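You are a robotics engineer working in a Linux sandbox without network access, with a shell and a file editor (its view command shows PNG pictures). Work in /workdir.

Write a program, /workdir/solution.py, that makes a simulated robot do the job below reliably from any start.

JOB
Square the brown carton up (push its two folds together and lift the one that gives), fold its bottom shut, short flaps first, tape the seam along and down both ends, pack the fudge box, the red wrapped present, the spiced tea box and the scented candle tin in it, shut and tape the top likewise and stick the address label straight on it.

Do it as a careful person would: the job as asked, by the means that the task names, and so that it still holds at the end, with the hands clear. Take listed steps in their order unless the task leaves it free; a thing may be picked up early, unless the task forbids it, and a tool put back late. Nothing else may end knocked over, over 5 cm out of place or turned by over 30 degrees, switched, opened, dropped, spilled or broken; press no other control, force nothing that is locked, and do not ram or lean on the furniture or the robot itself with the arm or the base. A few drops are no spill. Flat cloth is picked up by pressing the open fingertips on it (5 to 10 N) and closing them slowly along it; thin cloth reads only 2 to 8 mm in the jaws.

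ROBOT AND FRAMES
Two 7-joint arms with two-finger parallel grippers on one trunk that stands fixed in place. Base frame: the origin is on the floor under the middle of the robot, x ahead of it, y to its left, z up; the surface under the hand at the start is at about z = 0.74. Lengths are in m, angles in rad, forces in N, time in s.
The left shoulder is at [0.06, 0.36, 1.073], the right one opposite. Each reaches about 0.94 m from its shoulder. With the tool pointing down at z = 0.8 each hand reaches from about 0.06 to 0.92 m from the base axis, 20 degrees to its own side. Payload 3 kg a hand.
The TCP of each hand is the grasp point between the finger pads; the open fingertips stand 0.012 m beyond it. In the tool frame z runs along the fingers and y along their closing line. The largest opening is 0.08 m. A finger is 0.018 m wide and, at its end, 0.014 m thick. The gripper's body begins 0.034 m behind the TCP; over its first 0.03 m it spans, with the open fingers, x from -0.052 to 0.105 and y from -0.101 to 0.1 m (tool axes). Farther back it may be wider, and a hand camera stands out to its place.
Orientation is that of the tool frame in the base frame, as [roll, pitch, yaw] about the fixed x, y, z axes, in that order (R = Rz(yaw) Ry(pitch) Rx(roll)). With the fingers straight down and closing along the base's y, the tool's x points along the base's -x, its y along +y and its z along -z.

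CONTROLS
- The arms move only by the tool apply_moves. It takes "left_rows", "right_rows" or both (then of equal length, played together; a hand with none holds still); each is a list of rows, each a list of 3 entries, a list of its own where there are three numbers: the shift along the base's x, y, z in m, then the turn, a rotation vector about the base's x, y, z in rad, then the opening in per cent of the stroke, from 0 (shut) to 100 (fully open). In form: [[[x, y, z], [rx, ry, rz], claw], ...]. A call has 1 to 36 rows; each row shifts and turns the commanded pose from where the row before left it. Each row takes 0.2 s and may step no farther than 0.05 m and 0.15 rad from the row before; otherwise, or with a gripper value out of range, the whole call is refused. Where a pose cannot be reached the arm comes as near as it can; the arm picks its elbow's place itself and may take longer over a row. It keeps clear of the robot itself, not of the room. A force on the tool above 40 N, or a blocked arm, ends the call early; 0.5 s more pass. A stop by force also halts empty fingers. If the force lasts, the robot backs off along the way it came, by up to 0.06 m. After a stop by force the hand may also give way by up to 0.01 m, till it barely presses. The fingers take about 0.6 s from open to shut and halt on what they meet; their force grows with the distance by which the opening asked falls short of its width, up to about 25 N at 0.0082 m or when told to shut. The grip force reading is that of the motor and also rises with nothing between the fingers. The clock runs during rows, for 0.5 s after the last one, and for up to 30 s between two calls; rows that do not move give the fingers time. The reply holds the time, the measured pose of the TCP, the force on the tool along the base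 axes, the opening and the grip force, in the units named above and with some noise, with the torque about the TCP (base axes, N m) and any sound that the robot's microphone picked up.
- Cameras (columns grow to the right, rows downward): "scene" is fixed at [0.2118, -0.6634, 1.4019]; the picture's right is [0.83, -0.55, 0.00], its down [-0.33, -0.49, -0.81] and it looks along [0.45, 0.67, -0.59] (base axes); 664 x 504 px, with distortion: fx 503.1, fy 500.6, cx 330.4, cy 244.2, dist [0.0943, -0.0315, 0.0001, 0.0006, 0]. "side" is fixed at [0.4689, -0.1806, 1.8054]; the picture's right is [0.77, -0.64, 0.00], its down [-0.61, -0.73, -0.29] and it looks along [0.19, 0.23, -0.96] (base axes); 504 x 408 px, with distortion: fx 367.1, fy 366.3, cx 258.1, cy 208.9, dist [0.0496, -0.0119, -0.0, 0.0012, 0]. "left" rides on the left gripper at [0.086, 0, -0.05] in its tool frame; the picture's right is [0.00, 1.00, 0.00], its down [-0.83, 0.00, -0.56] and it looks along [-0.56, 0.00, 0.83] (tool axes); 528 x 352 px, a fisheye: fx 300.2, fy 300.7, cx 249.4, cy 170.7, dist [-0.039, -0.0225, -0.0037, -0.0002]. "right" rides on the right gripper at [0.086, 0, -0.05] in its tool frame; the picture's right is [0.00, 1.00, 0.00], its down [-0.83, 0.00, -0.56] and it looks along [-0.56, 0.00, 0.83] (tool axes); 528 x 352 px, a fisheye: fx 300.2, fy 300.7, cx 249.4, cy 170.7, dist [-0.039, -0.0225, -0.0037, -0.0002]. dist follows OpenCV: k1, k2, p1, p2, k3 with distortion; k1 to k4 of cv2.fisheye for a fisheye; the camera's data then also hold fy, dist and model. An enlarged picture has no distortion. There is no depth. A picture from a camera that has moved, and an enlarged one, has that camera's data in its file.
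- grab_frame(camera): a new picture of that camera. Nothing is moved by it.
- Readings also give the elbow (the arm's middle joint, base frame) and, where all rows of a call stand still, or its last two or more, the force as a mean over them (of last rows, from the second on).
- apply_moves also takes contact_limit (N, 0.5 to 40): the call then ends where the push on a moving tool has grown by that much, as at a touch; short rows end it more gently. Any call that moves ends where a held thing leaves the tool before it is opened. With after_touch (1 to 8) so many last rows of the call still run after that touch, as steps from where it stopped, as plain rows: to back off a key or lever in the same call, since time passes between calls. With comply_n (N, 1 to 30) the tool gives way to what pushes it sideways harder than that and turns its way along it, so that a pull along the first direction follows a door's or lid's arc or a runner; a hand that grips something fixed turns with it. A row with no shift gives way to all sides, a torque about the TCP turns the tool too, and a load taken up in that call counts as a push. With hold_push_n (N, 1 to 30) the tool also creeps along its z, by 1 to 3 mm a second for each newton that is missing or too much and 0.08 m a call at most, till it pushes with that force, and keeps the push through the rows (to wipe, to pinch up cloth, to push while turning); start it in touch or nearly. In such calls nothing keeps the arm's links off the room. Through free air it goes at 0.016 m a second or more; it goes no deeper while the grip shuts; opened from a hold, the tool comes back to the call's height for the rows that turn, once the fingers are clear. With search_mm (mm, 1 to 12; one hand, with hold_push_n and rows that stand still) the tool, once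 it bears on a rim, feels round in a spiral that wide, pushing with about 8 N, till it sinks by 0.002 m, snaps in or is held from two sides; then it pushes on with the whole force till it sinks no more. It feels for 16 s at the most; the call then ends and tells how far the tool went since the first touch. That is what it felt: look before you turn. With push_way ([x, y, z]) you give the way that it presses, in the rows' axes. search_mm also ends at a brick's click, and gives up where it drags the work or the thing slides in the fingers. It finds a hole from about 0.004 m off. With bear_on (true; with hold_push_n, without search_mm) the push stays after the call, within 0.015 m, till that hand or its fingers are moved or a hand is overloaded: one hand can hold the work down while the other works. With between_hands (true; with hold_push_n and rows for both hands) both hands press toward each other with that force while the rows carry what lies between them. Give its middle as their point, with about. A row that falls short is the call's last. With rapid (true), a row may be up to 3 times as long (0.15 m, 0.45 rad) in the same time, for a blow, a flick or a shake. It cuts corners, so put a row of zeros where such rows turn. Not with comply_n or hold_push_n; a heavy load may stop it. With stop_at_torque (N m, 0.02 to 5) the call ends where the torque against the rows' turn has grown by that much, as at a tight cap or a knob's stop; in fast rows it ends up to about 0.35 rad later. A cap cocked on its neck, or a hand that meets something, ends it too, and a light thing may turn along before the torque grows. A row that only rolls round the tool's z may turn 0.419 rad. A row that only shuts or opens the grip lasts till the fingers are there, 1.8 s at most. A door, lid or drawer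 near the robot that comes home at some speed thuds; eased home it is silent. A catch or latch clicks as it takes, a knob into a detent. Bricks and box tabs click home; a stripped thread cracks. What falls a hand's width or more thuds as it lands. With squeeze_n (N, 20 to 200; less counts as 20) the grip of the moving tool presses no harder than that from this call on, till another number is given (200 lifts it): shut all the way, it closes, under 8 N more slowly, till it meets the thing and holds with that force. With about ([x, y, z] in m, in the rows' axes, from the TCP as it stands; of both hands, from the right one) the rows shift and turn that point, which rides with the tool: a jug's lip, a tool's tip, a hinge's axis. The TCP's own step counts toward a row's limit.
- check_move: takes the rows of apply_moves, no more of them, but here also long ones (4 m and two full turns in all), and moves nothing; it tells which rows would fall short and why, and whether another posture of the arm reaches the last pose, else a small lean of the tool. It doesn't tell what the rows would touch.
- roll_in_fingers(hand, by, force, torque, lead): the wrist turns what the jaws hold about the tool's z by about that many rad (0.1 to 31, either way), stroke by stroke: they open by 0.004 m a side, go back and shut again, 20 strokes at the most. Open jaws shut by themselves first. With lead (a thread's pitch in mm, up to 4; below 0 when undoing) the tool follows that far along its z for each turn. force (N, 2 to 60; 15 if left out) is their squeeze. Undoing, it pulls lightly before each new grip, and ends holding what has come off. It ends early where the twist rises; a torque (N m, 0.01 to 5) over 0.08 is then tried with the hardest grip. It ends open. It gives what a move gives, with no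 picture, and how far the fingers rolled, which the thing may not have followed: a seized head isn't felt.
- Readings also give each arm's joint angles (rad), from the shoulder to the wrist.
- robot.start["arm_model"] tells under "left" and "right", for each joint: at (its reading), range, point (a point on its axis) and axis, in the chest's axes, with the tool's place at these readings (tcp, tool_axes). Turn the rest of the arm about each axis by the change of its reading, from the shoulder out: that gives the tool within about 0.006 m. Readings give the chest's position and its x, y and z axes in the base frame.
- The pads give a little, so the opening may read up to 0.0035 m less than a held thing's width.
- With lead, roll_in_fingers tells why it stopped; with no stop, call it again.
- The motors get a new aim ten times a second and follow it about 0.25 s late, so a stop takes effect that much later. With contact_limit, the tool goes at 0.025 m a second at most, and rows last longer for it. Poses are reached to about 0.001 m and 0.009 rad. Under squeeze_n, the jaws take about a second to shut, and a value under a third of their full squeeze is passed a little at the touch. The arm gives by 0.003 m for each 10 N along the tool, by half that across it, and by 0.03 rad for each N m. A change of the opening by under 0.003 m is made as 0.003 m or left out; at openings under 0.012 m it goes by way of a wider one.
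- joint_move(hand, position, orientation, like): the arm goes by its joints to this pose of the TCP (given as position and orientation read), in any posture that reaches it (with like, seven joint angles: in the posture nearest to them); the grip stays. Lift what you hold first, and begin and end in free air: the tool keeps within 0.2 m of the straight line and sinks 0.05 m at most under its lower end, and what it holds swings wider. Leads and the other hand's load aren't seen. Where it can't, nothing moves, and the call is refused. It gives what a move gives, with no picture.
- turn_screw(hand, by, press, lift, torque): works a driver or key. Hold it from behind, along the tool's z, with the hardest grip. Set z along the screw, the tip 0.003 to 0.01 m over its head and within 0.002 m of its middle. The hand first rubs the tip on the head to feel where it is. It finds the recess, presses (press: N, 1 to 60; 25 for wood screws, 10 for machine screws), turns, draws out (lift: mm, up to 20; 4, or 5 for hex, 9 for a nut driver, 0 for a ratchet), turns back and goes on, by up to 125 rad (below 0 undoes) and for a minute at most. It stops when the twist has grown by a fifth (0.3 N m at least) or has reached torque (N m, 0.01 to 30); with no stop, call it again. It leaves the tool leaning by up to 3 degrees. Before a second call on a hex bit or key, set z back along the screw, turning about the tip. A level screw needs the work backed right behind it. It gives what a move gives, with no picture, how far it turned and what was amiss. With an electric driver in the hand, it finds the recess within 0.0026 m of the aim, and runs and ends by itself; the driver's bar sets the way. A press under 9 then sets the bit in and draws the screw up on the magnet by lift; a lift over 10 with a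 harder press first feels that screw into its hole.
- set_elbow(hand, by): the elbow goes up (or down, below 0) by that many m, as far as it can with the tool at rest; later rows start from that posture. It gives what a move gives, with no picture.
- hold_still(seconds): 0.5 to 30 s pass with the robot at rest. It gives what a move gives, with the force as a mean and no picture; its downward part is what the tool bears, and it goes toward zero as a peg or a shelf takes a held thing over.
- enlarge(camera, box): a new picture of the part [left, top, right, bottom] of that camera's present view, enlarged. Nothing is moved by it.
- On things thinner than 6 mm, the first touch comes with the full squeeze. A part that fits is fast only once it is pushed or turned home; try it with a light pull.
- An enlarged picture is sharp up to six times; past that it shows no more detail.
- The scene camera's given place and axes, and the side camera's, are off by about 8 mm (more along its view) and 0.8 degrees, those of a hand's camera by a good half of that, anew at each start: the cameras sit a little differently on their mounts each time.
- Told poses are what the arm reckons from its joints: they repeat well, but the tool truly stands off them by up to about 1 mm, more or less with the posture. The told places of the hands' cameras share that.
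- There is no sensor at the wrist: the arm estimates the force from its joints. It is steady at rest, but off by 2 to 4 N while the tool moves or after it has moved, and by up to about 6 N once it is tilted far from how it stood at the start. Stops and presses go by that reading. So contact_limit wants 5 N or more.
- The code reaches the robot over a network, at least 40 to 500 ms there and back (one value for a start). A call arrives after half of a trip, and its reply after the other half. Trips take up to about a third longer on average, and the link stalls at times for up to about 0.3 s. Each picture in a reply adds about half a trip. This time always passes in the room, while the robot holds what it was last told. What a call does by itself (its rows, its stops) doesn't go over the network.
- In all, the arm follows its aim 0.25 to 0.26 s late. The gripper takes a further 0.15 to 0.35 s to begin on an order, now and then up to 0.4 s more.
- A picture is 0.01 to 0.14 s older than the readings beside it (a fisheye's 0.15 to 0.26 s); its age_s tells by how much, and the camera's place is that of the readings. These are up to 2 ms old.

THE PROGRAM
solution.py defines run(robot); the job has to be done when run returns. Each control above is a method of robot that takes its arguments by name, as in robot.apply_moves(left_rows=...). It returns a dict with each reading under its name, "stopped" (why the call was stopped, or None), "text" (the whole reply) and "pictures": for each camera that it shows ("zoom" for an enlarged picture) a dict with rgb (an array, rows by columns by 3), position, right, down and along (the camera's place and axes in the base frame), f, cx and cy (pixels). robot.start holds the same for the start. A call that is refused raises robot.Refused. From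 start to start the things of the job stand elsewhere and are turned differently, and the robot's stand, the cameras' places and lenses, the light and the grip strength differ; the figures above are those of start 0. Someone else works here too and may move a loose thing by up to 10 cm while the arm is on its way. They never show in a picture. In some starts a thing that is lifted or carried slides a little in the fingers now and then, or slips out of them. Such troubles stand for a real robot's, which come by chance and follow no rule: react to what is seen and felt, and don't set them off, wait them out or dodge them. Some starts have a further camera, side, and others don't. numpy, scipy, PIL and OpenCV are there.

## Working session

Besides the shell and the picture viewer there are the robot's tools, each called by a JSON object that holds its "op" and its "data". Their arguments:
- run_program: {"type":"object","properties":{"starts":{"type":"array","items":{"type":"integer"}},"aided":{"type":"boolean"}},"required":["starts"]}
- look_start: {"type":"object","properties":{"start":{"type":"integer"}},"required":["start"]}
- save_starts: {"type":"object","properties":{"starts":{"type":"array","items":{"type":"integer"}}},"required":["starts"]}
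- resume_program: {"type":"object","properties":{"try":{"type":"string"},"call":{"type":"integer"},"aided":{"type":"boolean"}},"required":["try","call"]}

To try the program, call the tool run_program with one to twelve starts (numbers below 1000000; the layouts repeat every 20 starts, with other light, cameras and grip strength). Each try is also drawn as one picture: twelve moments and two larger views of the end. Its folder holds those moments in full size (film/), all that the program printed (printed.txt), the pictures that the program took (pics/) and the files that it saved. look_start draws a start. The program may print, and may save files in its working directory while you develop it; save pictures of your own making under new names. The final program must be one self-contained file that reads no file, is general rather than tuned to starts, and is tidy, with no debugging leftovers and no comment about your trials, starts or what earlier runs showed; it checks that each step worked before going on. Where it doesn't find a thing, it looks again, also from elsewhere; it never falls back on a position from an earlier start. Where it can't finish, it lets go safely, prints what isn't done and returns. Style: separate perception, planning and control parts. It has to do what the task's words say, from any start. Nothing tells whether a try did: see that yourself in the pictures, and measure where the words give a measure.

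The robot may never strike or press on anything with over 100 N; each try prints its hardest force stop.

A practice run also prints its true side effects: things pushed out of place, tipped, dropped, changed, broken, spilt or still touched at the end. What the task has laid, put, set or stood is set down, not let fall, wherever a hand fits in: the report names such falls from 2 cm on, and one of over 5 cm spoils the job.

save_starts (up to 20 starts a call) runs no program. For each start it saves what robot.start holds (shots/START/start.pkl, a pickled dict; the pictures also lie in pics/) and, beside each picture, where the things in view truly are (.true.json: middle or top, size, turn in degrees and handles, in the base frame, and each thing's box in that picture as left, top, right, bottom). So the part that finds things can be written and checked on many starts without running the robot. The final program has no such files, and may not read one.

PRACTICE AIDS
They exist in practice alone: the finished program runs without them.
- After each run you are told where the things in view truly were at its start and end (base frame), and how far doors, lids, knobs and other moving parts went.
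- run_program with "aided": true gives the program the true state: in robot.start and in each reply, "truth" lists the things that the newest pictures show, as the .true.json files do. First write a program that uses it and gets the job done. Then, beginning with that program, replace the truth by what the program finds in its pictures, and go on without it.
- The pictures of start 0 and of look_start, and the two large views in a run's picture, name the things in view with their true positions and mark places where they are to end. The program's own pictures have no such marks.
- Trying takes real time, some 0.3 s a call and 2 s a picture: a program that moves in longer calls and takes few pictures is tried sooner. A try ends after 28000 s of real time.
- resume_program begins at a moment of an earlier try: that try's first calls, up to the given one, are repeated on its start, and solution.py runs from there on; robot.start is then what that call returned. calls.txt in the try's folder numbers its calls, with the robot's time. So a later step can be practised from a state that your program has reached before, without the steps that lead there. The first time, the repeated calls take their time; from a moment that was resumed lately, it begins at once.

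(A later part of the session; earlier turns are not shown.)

```bash
cd /workdir && cat src/40_control.py src/90_dev.py; cat tools/b.sh tools/s.sh tools/g.sh
```

```text
# ========================================================================= control


class Trouble(Exception):
    """A step did not work."""


def swing_and_twist(hand, R):
    """Splits a hand's orientation into its lean and its turn, within the wrist's range."""
    axis = np.cross(-Z, R[:, 2])
    lean = np.arctan2(np.linalg.norm(axis), -R[2, 2])
    swing = axis * lean / max(np.linalg.norm(axis), 1e-9)
    x = Rotation.from_rotvec(-swing).apply(R[:, 0])
    return swing, wrap(np.degrees(np.arctan2(-x[1], -x[0])), about=-70 * SIDE[hand])


class Arms:
    """Plays paths of absolute hand poses and keeps the newest readings."""

    def __init__(self, robot):
        self.robot = robot
        self.reading = dict(robot.start)
        self.aim = {hand: self.measured(hand)._replace(grip=min(100, 100 * self.opening(hand) / STROKE))
                    for hand in HANDS}
        self.heard = ''

    def measured(self, hand):
        R = Rotation.from_euler('xyz', self.reading[hand + '_orientation']).as_matrix()
        return Pose(np.array(self.reading[hand + '_position'], float), R)

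    def opening(self, hand):
        return self.reading[hand + '_opening']

    def force(self, hand):
        return np.array(self.reading[hand + '_force'], float)

    def clamping(self, axis):
        return (self.force('left') - self.force('right')) @ axis / 2

    def holds(self, hand, width):
        return abs(self.opening(hand) - width) < 0.006 and self.aim[hand].grip == 0

    def adopt_measured(self, hand):
        self.aim[hand] = self.measured(hand)._replace(grip=self.aim[hand].grip)

    def move(self, left=None, right=None, step=0.04, turn=0.13, wait=0, may_stop=False, **options):
        """Takes a pose or a list of poses for each hand; parts of a pose that are None stay as they are.

        Returns whether the whole path was played; raises Trouble if not, unless `may_stop`."""
        paths = {hand: [path] if isinstance(path, Pose) else list(path)
                 for hand, path in zip(HANDS, (left, right)) if path is not None}
        rows, ends = self._rows(paths, step, turn, wait)
        fell_short, self.heard = False, ''
        for first in range(0, len(next(iter(rows.values()))), 36):
            batch = {hand + '_rows': rows[hand][first:first + 36] for hand in rows}
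            reply = self.robot.apply_moves(**batch, **options)
            self.reading.update(reply)
            self.heard += ''.join(line for line in reply['text'].splitlines() if 'heard' in line)
            if reply['stopped']:
                for hand in rows:
                    self.aim[hand] = self.measured(hand)._replace(grip=batch[hand + '_rows'][-1][2])
                if may_stop:
                    return False
                raise Trouble('a move was stopped: %s' % reply['stopped'])
            fell_short |= 'out of reach' in reply['text']
        self.aim.update(ends)
        if fell_short:
            missed = max(np.linalg.norm(self.measured(hand).p - ends[hand].p) for hand in ends)
            for hand in ends:
                self.adopt_measured(hand)
            if missed > 0.012:
                raise Trouble('a pose was out of reach')
        return True

    def _rows(self, paths, step, turn, wait):
        rows = {hand: [] for hand in paths}
        at = {hand: self.aim[hand] for hand in paths}
        for i in range(max(map(len, paths.values()))):
            legs = {}
            for hand, path in paths.items():
                goal = Pose(*(old if new is None else new for old, new in zip(at[hand], path[min(i, len(path) - 1)])))
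                legs[hand] = goal.p - at[hand].p, rotvec(goal.R @ at[hand].R.T), float(goal.grip)
                at[hand] = goal
            n = max(1, *(int(np.ceil(max(np.linalg.norm(shift) / step, np.linalg.norm(spin) / turn) - 1e-6))
                         for shift, spin, _ in legs.values()))
            for hand, (shift, spin, grip) in legs.items():
                rows[hand] += [[(shift / n).tolist(), (spin / n).tolist(), grip]] * n
        for hand in paths:
            rows[hand] += [[[0, 0, 0], [0, 0, 0], float(at[hand].grip)]] * wait
        return rows, at

    def move_both(self, path, **options):
        """Plays a list of {hand: pose}."""
        return self.move(**{hand: [poses[hand] for poses in path] for hand in HANDS}, **options)

    def shift(self, by, hands=HANDS, **options):
        return self.move(**{hand: shifted(self.aim[hand], by) for hand in hands}, **options)

    def part(self, axis, by, **options):
        """Moves each hand outwards along `axis`, which points to the left."""
        return self.move(**{hand: shifted(self.aim[hand], by * SIDE[hand] * axis) for hand in HANDS}, **options)

    def grip(self, hand, opening, **options):
        self.move(**{hand: Pose(grip=opening)}, wait=2, **options)

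    def bear_down(self, hand, force, rows=8):
        """Presses down with `force`, which lasts till that hand is moved."""
        self.move(**{hand: Pose()}, wait=rows, hold_push_n=force, bear_on=True, push_way=[0, 0, -1])
        self.adopt_measured(hand)

    def travel(self, left=None, right=None, height=TRAVEL_HEIGHT, wait=0, **options):
        """Through free air: up to `height`, across with the wrist turning its feasible way, and down."""
        goals = {hand: goal for hand, goal in zip(HANDS, (left, right)) if goal is not None}
        paths = {}
        for hand, goal in goals.items():
            start = self.aim[hand]
            a, b = (np.array([*pose.p[:2], max(pose.p[2], height)]) for pose in (start, goal))
            (swing_a, twist_a), (swing_b, twist_b) = (swing_and_twist(hand, pose.R) for pose in (start, goal))
            paths[hand] = [Pose(a)]
            for t in (0.25, 0.5, 0.75, 1):
                lean = Rotation.from_rotvec(swing_a + t * (swing_b - swing_a)).as_matrix()
                paths[hand].append(Pose(a + t * (b - a), lean @ rot(Z, twist_a + t * (twist_b - twist_a)) @ DOWN,
                                        goal.grip))
            paths[hand] += [Pose(goal.p + min(above, b[2] - goal.p[2]) * Z) for above in (0.036, 0.018) if goal.p[2] < 0.88]
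            paths[hand].append(goal)
        self.move(**paths, step=0.048, turn=0.145, wait=wait, **options)
        self.true_up(*goals)

    def true_up(self, *hands):
        """In free air: takes out what presses and stops have left between the aim and the real pose."""
        goals = {}
        for hand in hands:
            aim, real = self.aim[hand], self.measured(hand)
            if np.linalg.norm(aim.p - real.p) > 0.0018 or np.linalg.norm(rotvec(aim.R @ real.R.T)) > 0.016:
                goals[hand] = aim
                self.adopt_measured(hand)
        if goals:
            self.move(**goals)

    def unwind(self, *hands):
        """In free air: undoes the twist that builds up between an arm's first and third joint."""
        for hand in hands:
            joints = list(self.reading[hand + '_joint angles'])
            if abs(joints[2]) > 0.7:
                joints[:3] = wrap(joints[0] + joints[2], 2 * np.pi), 0.0, 0.0
                try:
                    self.reading.update(self.robot.joint_move(hand=hand, position=self.reading[hand + '_position'],
                                                              orientation=self.reading[hand + '_orientation'], like=joints))
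                except self.robot.Refused:
                    pass

    def picture(self, hand):
        return self.robot.grab_frame(camera=hand)['pictures'][hand]

import sys, time, traceback, pickle
_DATA = open('data.pkl', 'wb')
np.set_printoptions(precision=4, suppress=True, linewidth=200)
_LOG = open('log.txt', 'w'); TRUTH = {}; FRESH = {}
def log(*a): print(*a, file=_LOG, flush=True)
def true_flat():
    t = TRUTH['brown carton']; return Place([*(np.array(t['centre']) + 0.075 * heading(t['yaw']))[:2], TABLE], t['yaw'] + 90)
def true_wall():
    w = [(180 - t['now'] if 'back' in n else t['now']) for n, t in FRESH.items() if n.endswith('wall') and 'now' in t]
    return w[0] if w else 90
def true_carton(near):
    t = TRUTH['brown carton']; c = np.array(t['centre']); sg = 1 if c[2] > 0.83 else -1; w = true_wall(); yaw = t['yaw']
    m = c + HALF_SHORT * heading(yaw + sg * w)
    if 'brown carton back wall' in FRESH: m = (c + FRESH['brown carton back wall']['centre']) / 2
    if 'brown carton left wall' in FRESH and 'brown carton right wall' in FRESH:
        d = np.array(FRESH['brown carton right wall']['centre']) - FRESH['brown carton left wall']['centre']; yaw = np.degrees(np.arctan2(d[1], d[0]))
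    return Carton([*m[:2], RIM_ON_FLAPS if sg > 0 else RIM_ON_BOTTOM], wrap(yaw, 180, near.yaw), sg * (w - 90))
def state():
    o = []; c = FRESH.get('brown carton')
    if c: o.append('C%s y%s t%s' % (c['centre'], c['yaw'], c['tilt']))
    o += sorted('%s=%.0f' % (''.join(w[0] for w in n.split()[2:-1]) + ('W' if n.endswith('wall') else ''), t['now']) for n, t in FRESH.items() if n.startswith('brown carton ') and 'now' in t)
    o += ['%s%s y%s t%s' % (n.split()[-1][:3] if 'gun' in n or 'label' in n else n[:5], t['centre'], t['yaw'], t['tilt']) for n, t in FRESH.items() if n in WATCH]
    return ' '.join(o)
WATCH = set(); JOB = []
class Spy:
    def __init__(s, r, n0=0): s.r = r; s.start = r.start; s.Refused = r.Refused; s.n = n0; s.last = {}; s.el = dict(left=0, right=0); s.note(r.start)
    def note(s, reply):
        if reply.get('truth') is not None:
            FRESH.clear(); FRESH.update({t['name']: t for t in reply['truth']}); TRUTH.update(FRESH)
    def __getattr__(s, name):
        def call(**kw):
            reply = getattr(s.r, name)(**kw); s.n += 1; s.note(reply)
            f = sys._getframe(1); who = []
            while f:
                if isinstance(f.f_locals.get('self'), Job): who.append('%s:%d' % (f.f_code.co_name, f.f_lineno))
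                f = f.f_back
            extra = [l for l in reply['text'].split('\n') if not l.startswith(('time', 'left_', 'right_', 'chest', 'left joints', 'right joints', 'stops so far'))]
            if name == 'apply_moves':
                hs = ' '.join('%s%s o%.1f' % (h[0].upper(), np.round(reply[h + '_force']).astype(int).tolist(), reply[h + '_opening'] * 1000) for h in HANDS) + ' q%.2f g%.0f' % (reply['right_torque'][1], reply['right_grip_force'])
                log(s.n, 't%.0f' % reply['time'], who[0] if who else '', hs, '|', state(), *(['!!', reply['stopped']] if reply['stopped'] else []), *[e[:200] for e in extra])
            elif name == 'joint_move': log(s.n, 't%.0f' % reply['time'], 'joint_move', kw['hand'], s.last[kw['hand'] + '_joint angles'], reply[kw['hand'] + '_joint angles'], *[e[:150] for e in extra])
            elif name != 'grab_frame': log(s.n, name, who[:2], state())
            s.last.update({k: v for k, v in reply.items() if k not in ('pictures', 'truth', 'arm_model')})
            pickle.dump(dict(s.last, mounts=JOB[0].eyes.mounts if JOB else None, whites=dict(JOB[0].eyes.whites) if JOB else None, n=s.n, call=name, kw={k: v for k, v in kw.items() if 'rows' not in k}, who=who, fresh=dict(FRESH), known=dict(TRUTH) if name == 'grab_frame' else None), _DATA); _DATA.flush()
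            s.el = {h: reply.get(h + '_elbow', s.el[h]) for h in HANDS}
            return reply
        return call
def dev_run(robot):
    job = Job(Spy(robot, CALL0)); steps = job.steps(); JOB.append(job)
    try: main(job, steps)
    except Exception as e: log("EXC", repr(e)[:200], [(f.name, f.lineno) for f in traceback.extract_tb(e.__traceback__)][2:]); print(repr(e)[:150])
def play(job, steps, a=0, b=99):
    for i, (name, f) in list(enumerate(steps))[a:b]:
        log('=====', i, name); WATCH.clear()
        WATCH.update([name[9:]] if name.startswith('pack') else ['address label'] if 'label' in name else ['red tape gun']); f()
CALL0 = 0
def main(job, steps): play(job, steps)
run = dev_run
_print = print
def print(*a, **k):
    if 'file' not in k: _print('PRINT', *a, file=_LOG, flush=True); a = [str(x)[:110] for x in a]
    _print(*a, **k)
_locate, _find, _carton = locate, Eyes.find, Eyes.carton
_LAST = []
def locate(*a, **k):
    s = _locate(*a, **k); _LAST.append('e%.2f c%.2f' % s[1:]); return s
def _f(self, views, thing, *a, **k):
    _LAST.clear(); p = _find(self, views, thing, *a, **k); name = getattr(thing, 'name', thing); err = ''
    key = {FLAT: 'brown carton', GUN: 'red tape gun'}.get(name, name); t = TRUTH.get(key)
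    if p and t:
        T = true_flat() if thing == FLAT else Place(np.array(t['centre']) + getattr(thing, 'height', 0) / 2 * Z, t['yaw'] + 90 * (thing == LABEL))
        err = 'err %s %.1f%s' % (np.round((p.p - T.p) * 1000, 1), wrap(p.yaw - T.yaw, 180) * (thing != CANDLE), '' if key in FRESH else ' stale')
    log('SEE', name, len(views), _LAST, p and '%s %.1f' % (p.p, p.yaw), err); return p
def _c(self, views, near, **k):
    _LAST.clear(); c = _carton(self, views, near, **k); err = ''
    if c and 'brown carton' in FRESH: T = true_carton(c); err = 'err %s %.1f %.1f' % (np.round((c.p - T.p) * 1000, 1), c.yaw - T.yaw, c.shear - T.shear)
    log('SEE carton', len(views), _LAST, c and '%s y%.1f s%.1f %s' % (c.p, c.yaw, c.shear, [round(c.flaps[f]) for f in FLAPS]), err); return c
Eyes.find, Eyes.carton = _f, _c
#!/bin/bash
# b.sh [extra files] : dev build with logging
cd /workdir; cat src/[1-6]*.py src/90_dev.py "$@" > solution.py; python3 -m py_compile solution.py
#!/bin/bash
# s.sh run_dir [from] [to] : very short log of calls from..to
cd /workdir; W=400 tools/l.sh $1 | tail -n +2 | awk -v a=${2:-0} -v b=${3:-9999} '($1+0>=a && $1+0<=b) || $1+0==0' | sed 's/ bb=90//; s/ fb=90//; s/ lb=90//; s/ rb=90//; s/ rW=[0-9]*//; s/ t90//; s/\[0\./[./g; s/,0\./,./g; s/,-0\./,-./g; s/\.0 / /g' | cut -c1-${W:-190}
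#!/bin/bash
# g.sh rundir from to: log with forces and only the watched thing
cd /workdir; sed -e 's/| C\[[^]]*\] y\([-0-9.]*\) t90/| y\1/' -e 's/ [bflr][Wbt]=-\?[0-9]*//g' -e 's/, /,/g; s/\[0\./[./g; s/,0\./,./g; s/,-0\./,-./g' $1/log.txt | awk -v a=${2:-0} -v b=${3:-9999} '($1+0>=a && $1+0<=b && $1+0>0) || $1=="EXC"' | cut -c1-${W:-170}
```

```bash
cd /workdir && cat src/50_job.py
```

```text
# ============================================================================= job

GENTLE, FIRM = 20, 200    # squeeze of the jaws in N
TRIES = 3


def is_off(place, goal, distance, turn):
    return np.linalg.norm((place.p - goal.p)[:2]) > distance or abs(wrap(place.yaw - goal.yaw)) > turn


class Job:
    def __init__(self, robot):
        self.arms = Arms(robot)
        self.eyes = Eyes(self.arms)
        self.places = {}        # where each thing was last seen
        self.carton = None
        self.gun_home = None

    def repeat(self, action, check, hands=HANDS):
        """Does `action` till `check`, which names a fault or gives None, finds nothing amiss."""
        for _ in range(TRIES):
            try:
                action()
            except Trouble as trouble:
                print('Trouble: %s' % trouble)
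                self.withdraw(*hands)
            fault = check()
            if not fault:
                return
            print('Fault: %s' % fault)
        raise Trouble(fault)

    def withdraw(self, *hands):
        """Raises the hands clear of the work."""
        for hand in hands:
            self.arms.adopt_measured(hand)
            rise = max(0, 1.03 - self.arms.aim[hand].p[2])
            self.arms.shift(rise * Z, [hand], step=0.02, may_stop=True)

    # --------------------------------------------------------------------- looking

    def look(self, **poses):
        self.arms.travel(**poses, wait=1)
        return [self.eyes.view(hand) for hand in poses]

    def survey(self):
        views = self.eyes.calibrate([view for poses in table_looks() for view in self.look(**poses)])
        for thing in (FLAT, GUN, LABEL, *ITEMS):
            self.places[thing] = self.eyes.find(views[-2:] + views[6:8] + views[2:4], thing)

    def find(self, thing, hands=HANDS):
        """Looks where the thing was last seen, from several sides if need be, and then all over the table."""
        for sweep in (False, True):
            if sweep:
                views = [view for poses in table_looks()[1::2] for view in self.look(**{hand: poses[hand] for hand in hands})]
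                self.places[thing] = self.eyes.find(views, thing)
            near = self.places.get(thing)
            for poses in thing_looks(thing, near) if near else ():
                place = self.eyes.find(self.look(**poses), thing, near)
                if place:
                    self.places[thing] = place
                    return place
        raise Trouble('the %s was not found' % getattr(thing, 'name', thing))

    def hover_over(self, thing, hand, hover, height):
        """Brings the hand to the thing and gives its place as seen from there, in case it was moved."""
        for _ in range(TRIES):
            place = self.find(thing, [hand])
            self.arms.travel(**{hand: hover(place)}, height=height, wait=1)
            place = self.eyes.find([self.eyes.view(hand)], thing, place, reach=0.008, swing=6)
            if place:
                return place
        raise Trouble('the %s does not stay in place' % getattr(thing, 'name', thing))

    def find_carton(self):
        for poses in carton_looks(self.carton.p):
            views = self.look(**poses)
            self.arms.unwind(*HANDS)
            carton = self.eyes.carton(views, self.carton)
            if carton:
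                self.carton = carton
                return views
        raise Trouble('the standing carton was not found')

    def find_held_carton(self):
        for pose in held_looks(self.carton):
            carton = self.eyes.carton(self.look(right=pose), self.carton, held=True)
            if carton:
                self.carton = carton
                return
        raise Trouble('the long flaps are not down')

    # ------------------------------------------------------------------ setting up

    def drag_flat(self):
        arms, flat = self.arms, self.find(FLAT)
        arms.travel(**drag_poses(flat, 0.02), height=0.9)
        arms.move(**drag_poses(flat, 0.006), step=0.008)
        arms.move(**drag_poses(flat), step=0.002, wait=1)
        way = [Place(flat.p + t * (FLAT_PLACE.p - flat.p), flat.yaw + t * (FLAT_PLACE.yaw - flat.yaw))
               for t in np.linspace(0.2, 1, 5)]
        arms.move_both([drag_poses(place) for place in way], step=0.012, turn=0.06)
        self.places[FLAT] = FLAT_PLACE

    def flat_fault(self):
        if is_off(self.find(FLAT), FLAT_PLACE, 0.018, 4):
            return 'the flat carton is not where it can be opened'

    def open_carton(self):
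        """Pushes the folds together, lifts the one that gives, stands the carton up and bends it square."""
        self.repeat(self.drag_flat, self.flat_fault)
        arms, flat = self.arms, self.places[FLAT]
        path, middle = upending(flat)
        self.carton = Carton((*middle[:2], RIM_ON_FLAPS), flat.yaw + 62, 8)
        ready = fold_poses(flat, 0, 0, -0.006, *SQUARING[0][3:])
        arms.travel(**{hand: shifted(pose, 0.02 * Z) for hand, pose in ready.items()}, height=0.9)
        arms.move(**{hand: shifted(pose, 0.004 * Z) for hand, pose in ready.items()}, step=0.008)
        arms.move(**ready, step=0.001)
        try:
            arms.move(**fold_poses(flat, *SQUARING[0]), step=0.006, turn=0.06)
            if arms.clamping(flat.v) < 10:
                raise Trouble('the fingers missed the folds')
            for stages in (SQUARING[1:3], SQUARING[3:5], SQUARING[5:]):
                arms.move_both([fold_poses(flat, *stage) for stage in stages], step=0.006, turn=0.06)
            if arms.clamping(flat.v) > 15:
                raise Trouble('the fold did not give')
            arms.move_both(path, step=0.01, turn=0.06)
            arms.part(flat.v, -OVERBEND, step=0.005)
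            arms.robot.hold_still(seconds=14)
            arms.part(flat.v, OVERBEND, step=0.008)
        finally:
            arms.part(flat.v, 0.018, step=0.008, may_stop=True)
        arms.shift(0.24 * Z)

    def opening_fault(self):
        try:
            self.find_carton()
        except Trouble as trouble:
            return str(trouble)

    def carry_carton(self):
        """Takes the carton by a flap to where it is taped."""
        arms, carton = self.arms, self.carton
        goal = Carton((*BOTTOM_PLACE.p[:2], carton.p[2]), BOTTOM_PLACE.yaw)
        take, put = flap_pinch(carton), flap_pinch(goal)._replace(grip=None)
        arms.travel(left=shifted(take, 0.04 * Z), right=park_pose('right'))
        arms.move(left=take, step=0.015)
        try:
            arms.grip('left', 0, squeeze_n=GENTLE)
            arms.move(left=[shifted(take._replace(grip=None), 0.02 * Z), shifted(put, 0.02 * Z), put], step=0.015, turn=0.08)
        finally:
            arms.grip('left', 45)
        self.carton = goal

    def carrying_fault(self):
        self.find_carton()
        if is_off(self.carton, BOTTOM_PLACE, 0.012, 4):
            return 'the carton is not where it can be taped'

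    def set_up(self):
        self.repeat(self.open_carton, self.opening_fault)
        self.repeat(self.carry_carton, self.carrying_fault)

    # ----------------------------------------------------------------------- flaps

    def spread_flaps(self, flaps):
        """`flaps` gives each hand one of two opposite flaps, so that their pushes cancel."""
        arms, carton = self.arms, self.carton.squared(0.5)
        inside = {hand: flap_touch(carton, flap, 0, False, 18, gap=0.008) for hand, flap in flaps.items()}
        arms.travel(**{hand: shifted(pose, 0.04 * Z) for hand, pose in inside.items()})
        arms.move(**{hand: [inside[hand]] + flap_sweep(carton, flap, 0, -130, False, 18)
                     + flap_sweep(carton, flap, -118, -50, False, 18, gap=0.003) for hand, flap in flaps.items()})
        self.carton.flaps.update(dict.fromkeys(flaps.values(), SPREAD))

    def flap_fault(self, flaps, angle):
        self.find_carton()
        for flap in flaps:
            if abs(self.carton.flaps[flap] - angle) > 22:
                return 'the %s flap stands at %.0f degrees instead of %.0f' % (flap, self.carton.flaps[flap], angle)

    def spread(self, **flaps):
        self.repeat(lambda: self.spread_flaps(flaps), lambda: self.flap_fault(flaps.values(), SPREAD))

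    def fold_short_flaps(self):
        arms, carton = self.arms, self.carton.squared()
        flaps = {'left': 'near', 'right': 'far'}
        start = min(carton.flaps['near'], carton.flaps['far'])
        start -= 12 * (start < -20)
        behind = {hand: short_flap_push(carton, flap, start, gap=0.012) for hand, flap in flaps.items()}
        arms.travel(**{hand: shifted(pose, 0.05 * Z) for hand, pose in behind.items()})
        arms.move(**{hand: [behind[hand]] + [short_flap_push(carton, flap, a) for a in angles_between(start, 70)]
                     + [crease_press(carton, flap, 125)] for hand, flap in flaps.items()}, step=0.015, wait=1)
        arms.move(**{hand: short_flap_push(carton, flap, 40) for hand, flap in flaps.items()}, step=0.02)
        self.carton.flaps.update(near=CREASED, far=CREASED)

    def fold_long_flaps(self):
        """Ends with the left hand holding both flaps down."""
        arms, carton = self.arms, self.carton.squared()
        left_start, right_start = (min(carton.flaps[flap] - 25, 40) for flap in ('left', 'right'))
        push = dict(outside=True, lean=35, along=0.075, grip=0)
        behind = flap_touch(carton, 'right', right_start, gap=0.015, **push)
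        if carton.flaps['right'] < 20:
            hold = short_flap_hold(carton)
            arms.travel(left=shifted(hold, 0.09 * Z), right=shifted(behind, 0.08 * Z))
            arms.move(left=hold, right=behind, step=0.012)
            arms.move(right=flap_sweep(carton, 'right', right_start, 50, **push))
            arms.move(left=shifted(hold, 0.10 * Z + 0.015 * carton.v), step=0.02)
        else:
            arms.travel(left=park_pose('left'), right=behind)
        behind = left_flap_push(carton, left_start, gap=0.015)
        arms.travel(left=shifted(behind, 0.10 * Z), height=0.9)
        arms.move(left=behind, right=flap_sweep(carton, 'right', 60, 82, **push), step=0.02)
        arms.move(right=flap_touch(carton, 'right', SHUT, **push), step=0.003)
        arms.bear_down('right', 18)
        arms.move(left=[left_flap_push(carton, a) for a in angles_between(left_start, 88)] + [seam_hold(carton, 0.0005, 0)])
        arms.grip('left', 90)
        arms.move(left=seam_hold(carton, -0.003, 90), step=0.005)
        arms.shift(0.06 * Z - 0.03 * carton.v, ['right'])
        arms.bear_down('left', 16)
        self.carton = Carton(carton.p, carton.yaw, 0, dict.fromkeys(FLAPS, SHUT))

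    # ------------------------------------------------------------------------ tape

    def take_gun(self):
        arms = self.arms
        gun = self.hover_over(GUN, 'right', lambda place: shifted(gun_grasp(place), 0.08 * Z), 0.9)
        self.gun_home = self.gun_home or gun
        arms.move(right=[shifted(gun_grasp(gun), 0.04 * Z), gun_grasp(gun)], step=0.01)
        arms.grip('right', 0, squeeze_n=FIRM)
        if not arms.holds('right', HANDLE_WIDTH):
            arms.grip('right', 60)
            raise Trouble('the tape gun was missed')
        arms.shift(0.2 * Z, ['right'], step=0.02)

    def fetch_gun(self):
        if not self.arms.holds('right', HANDLE_WIDTH):
            self.take_gun()
        self.arms.travel(right=gun_pose(self.carton, 0.17, 0.03, 86, across=-0.12), height=0.9)

    def gun_fault(self):
        if not self.arms.holds('right', HANDLE_WIDTH):
            return 'the tape gun is not in the hand'

    def put_gun_back(self):
        arms = self.arms
        if not arms.holds('right', HANDLE_WIDTH):
            self.take_gun()
        grasp = gun_grasp(self.gun_home)._replace(grip=None)
        arms.travel(right=shifted(grasp, 0.025 * Z), height=self.carton.p[2] + 0.22)
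        arms.move(right=shifted(grasp, 0.001 * Z), step=0.005)
        arms.grip('right', 60)
        self.places[GUN] = self.gun_home

    def gun_place_fault(self):
        if self.arms.holds('right', HANDLE_WIDTH) or is_off(self.find(GUN, ['right']), self.gun_home, 0.025, 12):
            return 'the tape gun is not back in its place'

    def hold_top(self, along, across, lean, force):
        arms = self.arms
        arms.move(left=[shifted(arms.aim['left'], 0.025 * Z), top_hold(self.carton, along, across, lean, 0.03)])
        arms.true_up('left')
        arms.move(left=top_hold(self.carton, along, across, lean, 0.004), step=0.012)
        arms.bear_down('left', force, rows=10)

    def draw_tape(self):
        """Up the far end, along the seam and down the near end, where the tape is cut."""
        arms, carton = self.arms, self.carton
        arms.move(right=gun_pose(carton, 0.155, -0.03, 86))
        arms.move(right=gun_pose(carton, *TAPE_READY), step=0.01)
        arms.true_up('right')
        arms.move(right=gun_path(carton, TAPE_START, 0.003), wait=2)
        for wind in (12, 16, 20):
            if 'rip' not in arms.heard:
                arms.move(right=gun_pose(carton, *TAPE_START[-1][:3], wind), turn=0.03, wait=2)
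        arms.move(right=gun_path(carton, TAPE_UP, 0.005), wait=2)
        self.hold_top(0, 0.058, 40, 16)
        arms.move(right=gun_path(carton, TAPE_ALONG, 0.008), wait=2)
        self.hold_top(0.065, 0.005, 26, 20)
        arms.move(right=gun_path(carton, TAPE_OVER, 0.004), wait=2)
        arms.move(right=gun_path(carton, TAPE_DOWN, 0.004), wait=2)
        arms.move(right=gun_path(carton, TAPE_CUT, 0.005), wait=2)
        arms.move(right=gun_path(carton, TAPE_LEAVE, 0.008))
        arms.travel(left=park_pose('left'))

    def tape_shut(self):
        self.fold_long_flaps()
        self.find_held_carton()
        self.gun_home = None
        try:
            self.repeat(self.fetch_gun, self.gun_fault, ['right'])
            self.draw_tape()
        finally:
            if self.gun_home:
                self.repeat(self.put_gun_back, self.gun_place_fault, ['right'])

    def tape_fault(self):
        views = self.look(**tape_looks(self.carton)) + self.find_carton()
        if min(self.carton.flaps.values()) < 80:
            return 'the flaps did not stay shut'
        bare = self.eyes.bare_parts(views, self.carton)
        if bare:
            return 'there is no tape on the ' + ' and the '.join(bare)

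    def shut_and_tape(self):
        self.repeat(self.fold_short_flaps, lambda: self.flap_fault(('near', 'far'), CREASED))
        self.repeat(self.tape_shut, self.tape_fault)

    def close_bottom(self):
        self.spread(left='left', right='right')
        self.shut_and_tape()

    def turn_over(self):
        arms, carton = self.arms, self.carton
        low, air, high, squeeze = 0.8265, 0.94, 0.8355, -0.004
        arms.travel(**clamp_poses(carton, low + 0.13, 12, 0, 0.04))
        arms.move(**clamp_poses(carton, low, 12, 0, 0.015))
        arms.move(**clamp_poses(carton, low, 12, 0, squeeze), step=0.005, wait=2)
        arms.move_both([clamp_poses(carton, low + 0.02, 12, 0, squeeze), clamp_poses(carton, air, 0, 0, squeeze)],
                       step=0.02, turn=0.08)
        carton = Carton((*TOP_PLACE.p[:2], RIM_ON_BOTTOM), TOP_PLACE.yaw)
        arms.move_both([clamp_poses(carton, air, 0, roll, squeeze) for roll in (0, 60, 120, 180)])
        arms.move(**clamp_poses(carton, high + 0.02, 14, 180, squeeze), step=0.02, turn=0.08)
        arms.move(**clamp_poses(carton, high, 14, 180, squeeze), step=0.004)
        arms.move(**clamp_poses(carton, high, 14, 180, 0.015), step=0.008)
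        arms.move(**clamp_poses(carton, high + 0.15, 14, 180, 0.04))
        self.carton = carton
        self.find_carton()

    # --------------------------------------------------------------------- packing

    def open_top(self):
        self.spread(left='left', right='right')
        self.spread(left='near', right='far')

    def set_down(self, item, release):
        arms = self.arms
        arms.travel(left=shifted(release, 0.13 * Z), height=max(release.p[2] + 0.13, 0.92))
        arms.move(left=shifted(release, 0.07 * Z), step=0.02)
        arms.move(left=release, step=0.005, contact_limit=9, may_stop=True)
        if not arms.holds('left', item.width) or arms.measured('left').p[2] > release.p[2] + 0.045:
            raise Trouble('the %s could not be set down' % item.name)
        arms.grip('left', 100 * (item.width + 0.008) / STROKE)
        arms.shift(0.13 * Z, ['left'], step=0.02)

    def carry_in(self, item):
        arms = self.arms
        arms.travel(right=park_pose('right'))
        place = self.hover_over(item, 'left', lambda place: shifted(item_grasp(item, place), 0.07 * Z), 0.9)
        grasp = item_grasp(item, place)
        arms.move(left=[shifted(grasp, 0.03 * Z), grasp], step=0.012)
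        arms.grip('left', 0, squeeze_n=GENTLE)
        if not arms.holds('left', item.width):
            arms.grip('left', grasp.grip)
            raise Trouble('the %s was missed' % item.name)
        try:
            arms.shift(0.04 * Z, ['left'], step=0.015)
            self.set_down(item, item_release(item, self.carton))
        finally:
            if arms.holds('left', item.width):
                self.set_down(item, grasp._replace(grip=None))

    def packing_fault(self, *items):
        views = self.find_carton()
        for item in items:
            if not self.eyes.is_inside(views, item, self.carton):
                return 'the %s is not in the carton' % item.name

    def pack(self, item):
        self.repeat(lambda: self.carry_in(item), lambda: self.packing_fault(item), ['left'])

    # ----------------------------------------------------------------------- label

    def peel_label(self):
        arms, end = self.arms, -LABEL_SIZE[0] / 2
        label = self.hover_over(LABEL, 'left', lambda place: label_hand(place, end - 0.03, 0.02, 35, 40), 0.95)
        arms.move(left=[label_hand(label, end - 0.02, 0, 35), label_hand(label, end + LABEL_BITE, 0, 35)], step=0.01)
        arms.grip('left', 0, squeeze_n=FIRM)
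        arms.move(left=[label_hand(label, end + 0.004, 0.015, 35), label_hand(label, end - 0.02, 0.05, 35)], step=0.006)

    def lay_label(self):
        """The left hand lays the label's free end down, the right one pins it and the left one smooths it."""
        arms, place = self.arms, label_place(self.carton)
        arms.travel(right=park_pose('right'))
        self.peel_label()
        arms.travel(left=label_hand(place, -0.025, 0.11, 35), height=0.96, wait=1)
        arms.move(left=[label_hand(place, *mark) for mark in
                        ((-0.021, 0.08, 35), (-0.029, 0.06, 35), (-0.042, 0.035, 40), (-0.044, 0.022, 42))], step=0.005)
        arms.travel(right=shifted(label_press(place, 0.04, 0.06, 22, 0), 0.03 * place.u), height=1.0)
        arms.move(right=[label_press(place, 0.04, 0.01, 22, 0), label_press(place, 0.04, -0.0035, 22, 0)], step=0.008)
        arms.grip('left', 12)
        arms.move(left=[label_hand(place, -0.058, 0.020, 42), label_hand(place, -0.07, 0.022, 42)], step=0.003)
        arms.move(left=[label_hand(place, -0.10, 0.05, 42), shifted(label_hand(place, -0.10, 0.08, 42), 0.15 * place.v)])
        arms.shift(0.03 * Z, ['right'])
        arms.travel(left=park_pose('left'), right=park_pose('right'), height=0.95)
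        path = []
        for along in np.linspace(0.046, -0.046, 5):
            path += [label_press(place, along, lift, 0, 45) for lift in (0.008, -0.003, -0.003, 0.008)]
        arms.travel(left=path[0], height=0.95)
        arms.move(left=path, step=0.008)

    def label_fault(self):
        views = self.find_carton()
        goal = label_place(self.carton)
        label = self.eyes.find(views, LABEL, goal, reach=0.08, swing=45, level=goal.p[2])
        if not label:
            return 'the label is not on the carton'
        if abs(label.yaw - goal.yaw) > 8:
            return 'the label is crooked'

    def stick_label(self):
        self.repeat(self.lay_label, self.label_fault)

    def steps(self):
        return [('look the table over', self.survey), ('square the carton up', self.set_up),
                ('shut and tape the bottom', self.close_bottom), ('turn the carton over', self.turn_over),
                ('open the top', self.open_top),
                *(('pack the ' + item.name, lambda item=item: self.pack(item)) for item in ITEMS),
                ('shut and tape the top', self.shut_and_tape), ('stick the label on', self.stick_label)]
```

```bash
cd /workdir && ls runs | tail -20; ls runs/070_start38 runs/070_start38/film; cat /tmp/an.py; grep -n "left the tool\|PRINT\|EXC" runs/070_start{38,39,40}/log.txt | cut -c1-330 | head -60
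```

```text
068_start5
068_start6
069_start26
069_start28
069_start29
069_start30
069_start32
069_start33
069_start34
069_start35
069_start36
069_start37
070_start38
070_start39
070_start40
070_start41
070_start42
070_start43
070_start44
070_start45
runs/070_start38:
calls.txt
data.pkl
film
film.png
log.txt
pics
printed.txt
solution.py

runs/070_start38/film:
00_0s.png
01_43s.png
02_69s.png
03_119s.png
04_153s.png
05_194s.png
06_242s.png
07_310s.png
08_388s.png
09_533s.png
10_658s.png
11_789s.png
import sys; sys.path.insert(0,'tools'); from D import *
from scipy.spatial.transform import Rotation as Ro
np.set_printoptions(precision=1,suppress=True)
N=['fudge box','red wrapped present','spiced tea box','scented candle tin','red tape gun','address label','plywood mat','label feeder']
for d in sys.argv[1:]:
    D=load(d); print('==',d); last={}; held={}
    for r in D:
        for n in N:
            t=r['fresh'].get(n)
            if not t: continue
            c=np.array(t['centre']); h='right' if 'gun' in n else 'left'
            R=Ro.from_euler('xyz',r[h+'_orientation']).as_matrix(); loc=(c-r[h+'_position'])@R*1000
            inhand=np.linalg.norm(loc)<90 and r[h+'_grip_force']>8 and 'label' not in n and 'mat' not in n
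            if inhand:
                if n in held and np.linalg.norm(loc-held[n])>2.5 and 'tape:' not in r['who'][0] and 'hold_top' not in r['who'][0]: print('  slide',n,r['n'],r['who'][0],held[n],'->',loc)
                if 'tape:' not in r['who'][0] and 'hold_top' not in r['who'][0]: held[n]=loc
            else:
                if n in last and n not in held and np.linalg.norm(c-last[n])>0.004 and not('label' in n and 'label' in r['who'][0]): print('  moved',n,r['n'],r['who'][0],last[n]*1000,'->',c*1000,t['yaw'],t['tilt'])
                held.pop(n,None)
            last[n]=c
runs/070_start38/log.txt:234:246 t554 fetch_gun:1245 L[-4, -1, 16] o71.5 R[-2, 0, 0] o0.0 q-0.24 g25 | C[0.596, -0.01, 0.792] y-10.0 t90 bW=92 bb=90 bt=90 fb=90 ft=90 lW=88 lb=90 lt=90 rt=90 !! stopped in row 5 (right hand): the held thing left the tool; the commanded pose is now the measured one heard: thud stopped in row 5 (ri
runs/070_start38/log.txt:235:PRINT Trouble: a move was stopped: stopped in row 5 (right hand): the held thing left the tool; the commanded pose is now the measured one
runs/070_start38/log.txt:237:PRINT Fault: the tape gun is not in the hand
runs/070_start38/log.txt:248:PRINT Trouble: the tape gun was not found
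runs/070_start38/log.txt:250:PRINT Fault: the tape gun is not in the hand
runs/070_start38/log.txt:255:PRINT Trouble: the tape gun was not found
runs/070_start38/log.txt:257:PRINT Fault: the tape gun is not in the hand
runs/070_start38/log.txt:262:PRINT Trouble: the tape gun was not found
runs/070_start38/log.txt:268:PRINT Trouble: the tape gun was not found
runs/070_start38/log.txt:275:PRINT Fault: there is no tape on the seam and the near end and the far end
runs/070_start38/log.txt:294:PRINT Trouble: the tape gun was not found
runs/070_start38/log.txt:296:PRINT Fault: the tape gun is not in the hand
runs/070_start38/log.txt:301:PRINT Trouble: the tape gun was not found
runs/070_start38/log.txt:303:PRINT Fault: the tape gun is not in the hand
runs/070_start38/log.txt:308:PRINT Trouble: the tape gun was not found
runs/070_start38/log.txt:310:PRINT Fault: the tape gun is not in the hand
runs/070_start38/log.txt:311:PRINT Trouble: the tape gun is not in the hand
runs/070_start38/log.txt:319:PRINT Fault: there is no tape on the seam and the near end and the far end
runs/070_start38/log.txt:337:PRINT Trouble: the tape gun was not found
runs/070_start38/log.txt:339:PRINT Fault: the tape gun is not in the hand
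runs/070_start38/log.txt:344:PRINT Trouble: the tape gun was not found
runs/070_start38/log.txt:346:PRINT Fault: the tape gun is not in the hand
runs/070_start38/log.txt:351:PRINT Trouble: the tape gun was not found
runs/070_start38/log.txt:353:PRINT Fault: the tape gun is not in the hand
runs/070_start38/log.txt:354:PRINT Trouble: the tape gun is not in the hand
runs/070_start38/log.txt:362:PRINT Fault: there is no tape on the seam and the near end and the far end
runs/070_start38/log.txt:363:EXC Trouble('there is no tape on the seam and the near end and the far end') [('play', 1480), ('shut_and_tape', 1313), ('repeat', 1038)]
runs/070_start38/log.txt:364:PRINT Trouble('there is no tape on the seam and the near end and the far end')
runs/070_start39/log.txt:235:249 t572 take_gun:1240 L[-3, 0, 15] o72.0 R[2, 0, -1] o0.0 q0.08 g30 | C[0.596, -0.012, 0.792] y-10.0 t90 bW=92 bb=90 bt=90 fb=90 ft=90 lW=88 lb=90 lt=90 gun[0.606, -0.458, 0.769] y24.0 t0 !! stopped in row 7 (right hand): the held thing left the tool; the commanded pose is now the measured one stopp
runs/070_start39/log.txt:236:PRINT Trouble: a move was stopped: stopped in row 7 (right hand): the held thing left the tool; the commanded pose is now the measured one
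runs/070_start39/log.txt:238:PRINT Fault: the tape gun is not in the hand
runs/070_start40/log.txt:86:94 t248 fetch_gun:1245 L[-5, -2, 17] o71.0 R[1, -1, 1] o0.0 q0.20 g16 | C[0.619, -0.008, 0.866] y169.0 t90 bW=92 bb=90 bt=-1 fb=90 ft=3 lb=90 rW=88 rb=90 rt=0 !! stopped in row 14 (right hand): the held thing left the tool; the commanded pose is now the measured one heard: thud stopped in row 14 (righ
runs/070_start40/log.txt:87:PRINT Trouble: a move was stopped: stopped in row 14 (right hand): the held thing left the tool; the commanded pose is now the measured one
runs/070_start40/log.txt:89:PRINT Fault: the tape gun is not in the hand
runs/070_start40/log.txt:101:PRINT Trouble: the tape gun was not found
runs/070_start40/log.txt:103:PRINT Fault: the tape gun is not in the hand
runs/070_start40/log.txt:108:PRINT Trouble: the tape gun was not found
runs/070_start40/log.txt:110:PRINT Fault: the tape gun is not in the hand
runs/070_start40/log.txt:115:PRINT Trouble: the tape gun was not found
runs/070_start40/log.txt:121:PRINT Trouble: the tape gun was not found
runs/070_start40/log.txt:128:PRINT Fault: the flaps did not stay shut
runs/070_start40/log.txt:146:PRINT Trouble: the tape gun was not found
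runs/070_start40/log.txt:148:PRINT Fault: the tape gun is not in the hand
runs/070_start40/log.txt:153:PRINT Trouble: the tape gun was not found
runs/070_start40/log.txt:155:PRINT Fault: the tape gun is not in the hand
runs/070_start40/log.txt:160:PRINT Trouble: the tape gun was not found
runs/070_start40/log.txt:162:PRINT Fault: the tape gun is not in the hand
runs/070_start40/log.txt:163:PRINT Trouble: the tape gun is not in the hand
runs/070_start40/log.txt:170:PRINT Fault: the flaps did not stay shut
runs/070_start40/log.txt:188:PRINT Trouble: the tape gun was not found
runs/070_start40/log.txt:190:PRINT Fault: the tape gun is not in the hand
runs/070_start40/log.txt:195:PRINT Trouble: the tape gun was not found
runs/070_start40/log.txt:197:PRINT Fault: the tape gun is not in the hand
runs/070_start40/log.txt:202:PRINT Trouble: the tape gun was not found
runs/070_start40/log.txt:204:PRINT Fault: the tape gun is not in the hand
runs/070_start40/log.txt:205:PRINT Trouble: the tape gun is not in the hand
runs/070_start40/log.txt:213:PRINT Fault: there is no tape on the seam and the near end and the far end
runs/070_start40/log.txt:214:EXC Trouble('there is no tape on the seam and the near end and the far end') [('play', 1480), ('close_bottom', 1317), ('shut_and_tape', 1313), ('repeat', 1038)]
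runs/070_start40/log.txt:215:PRINT Trouble('there is no tape on the seam and the near end and the far end')
```

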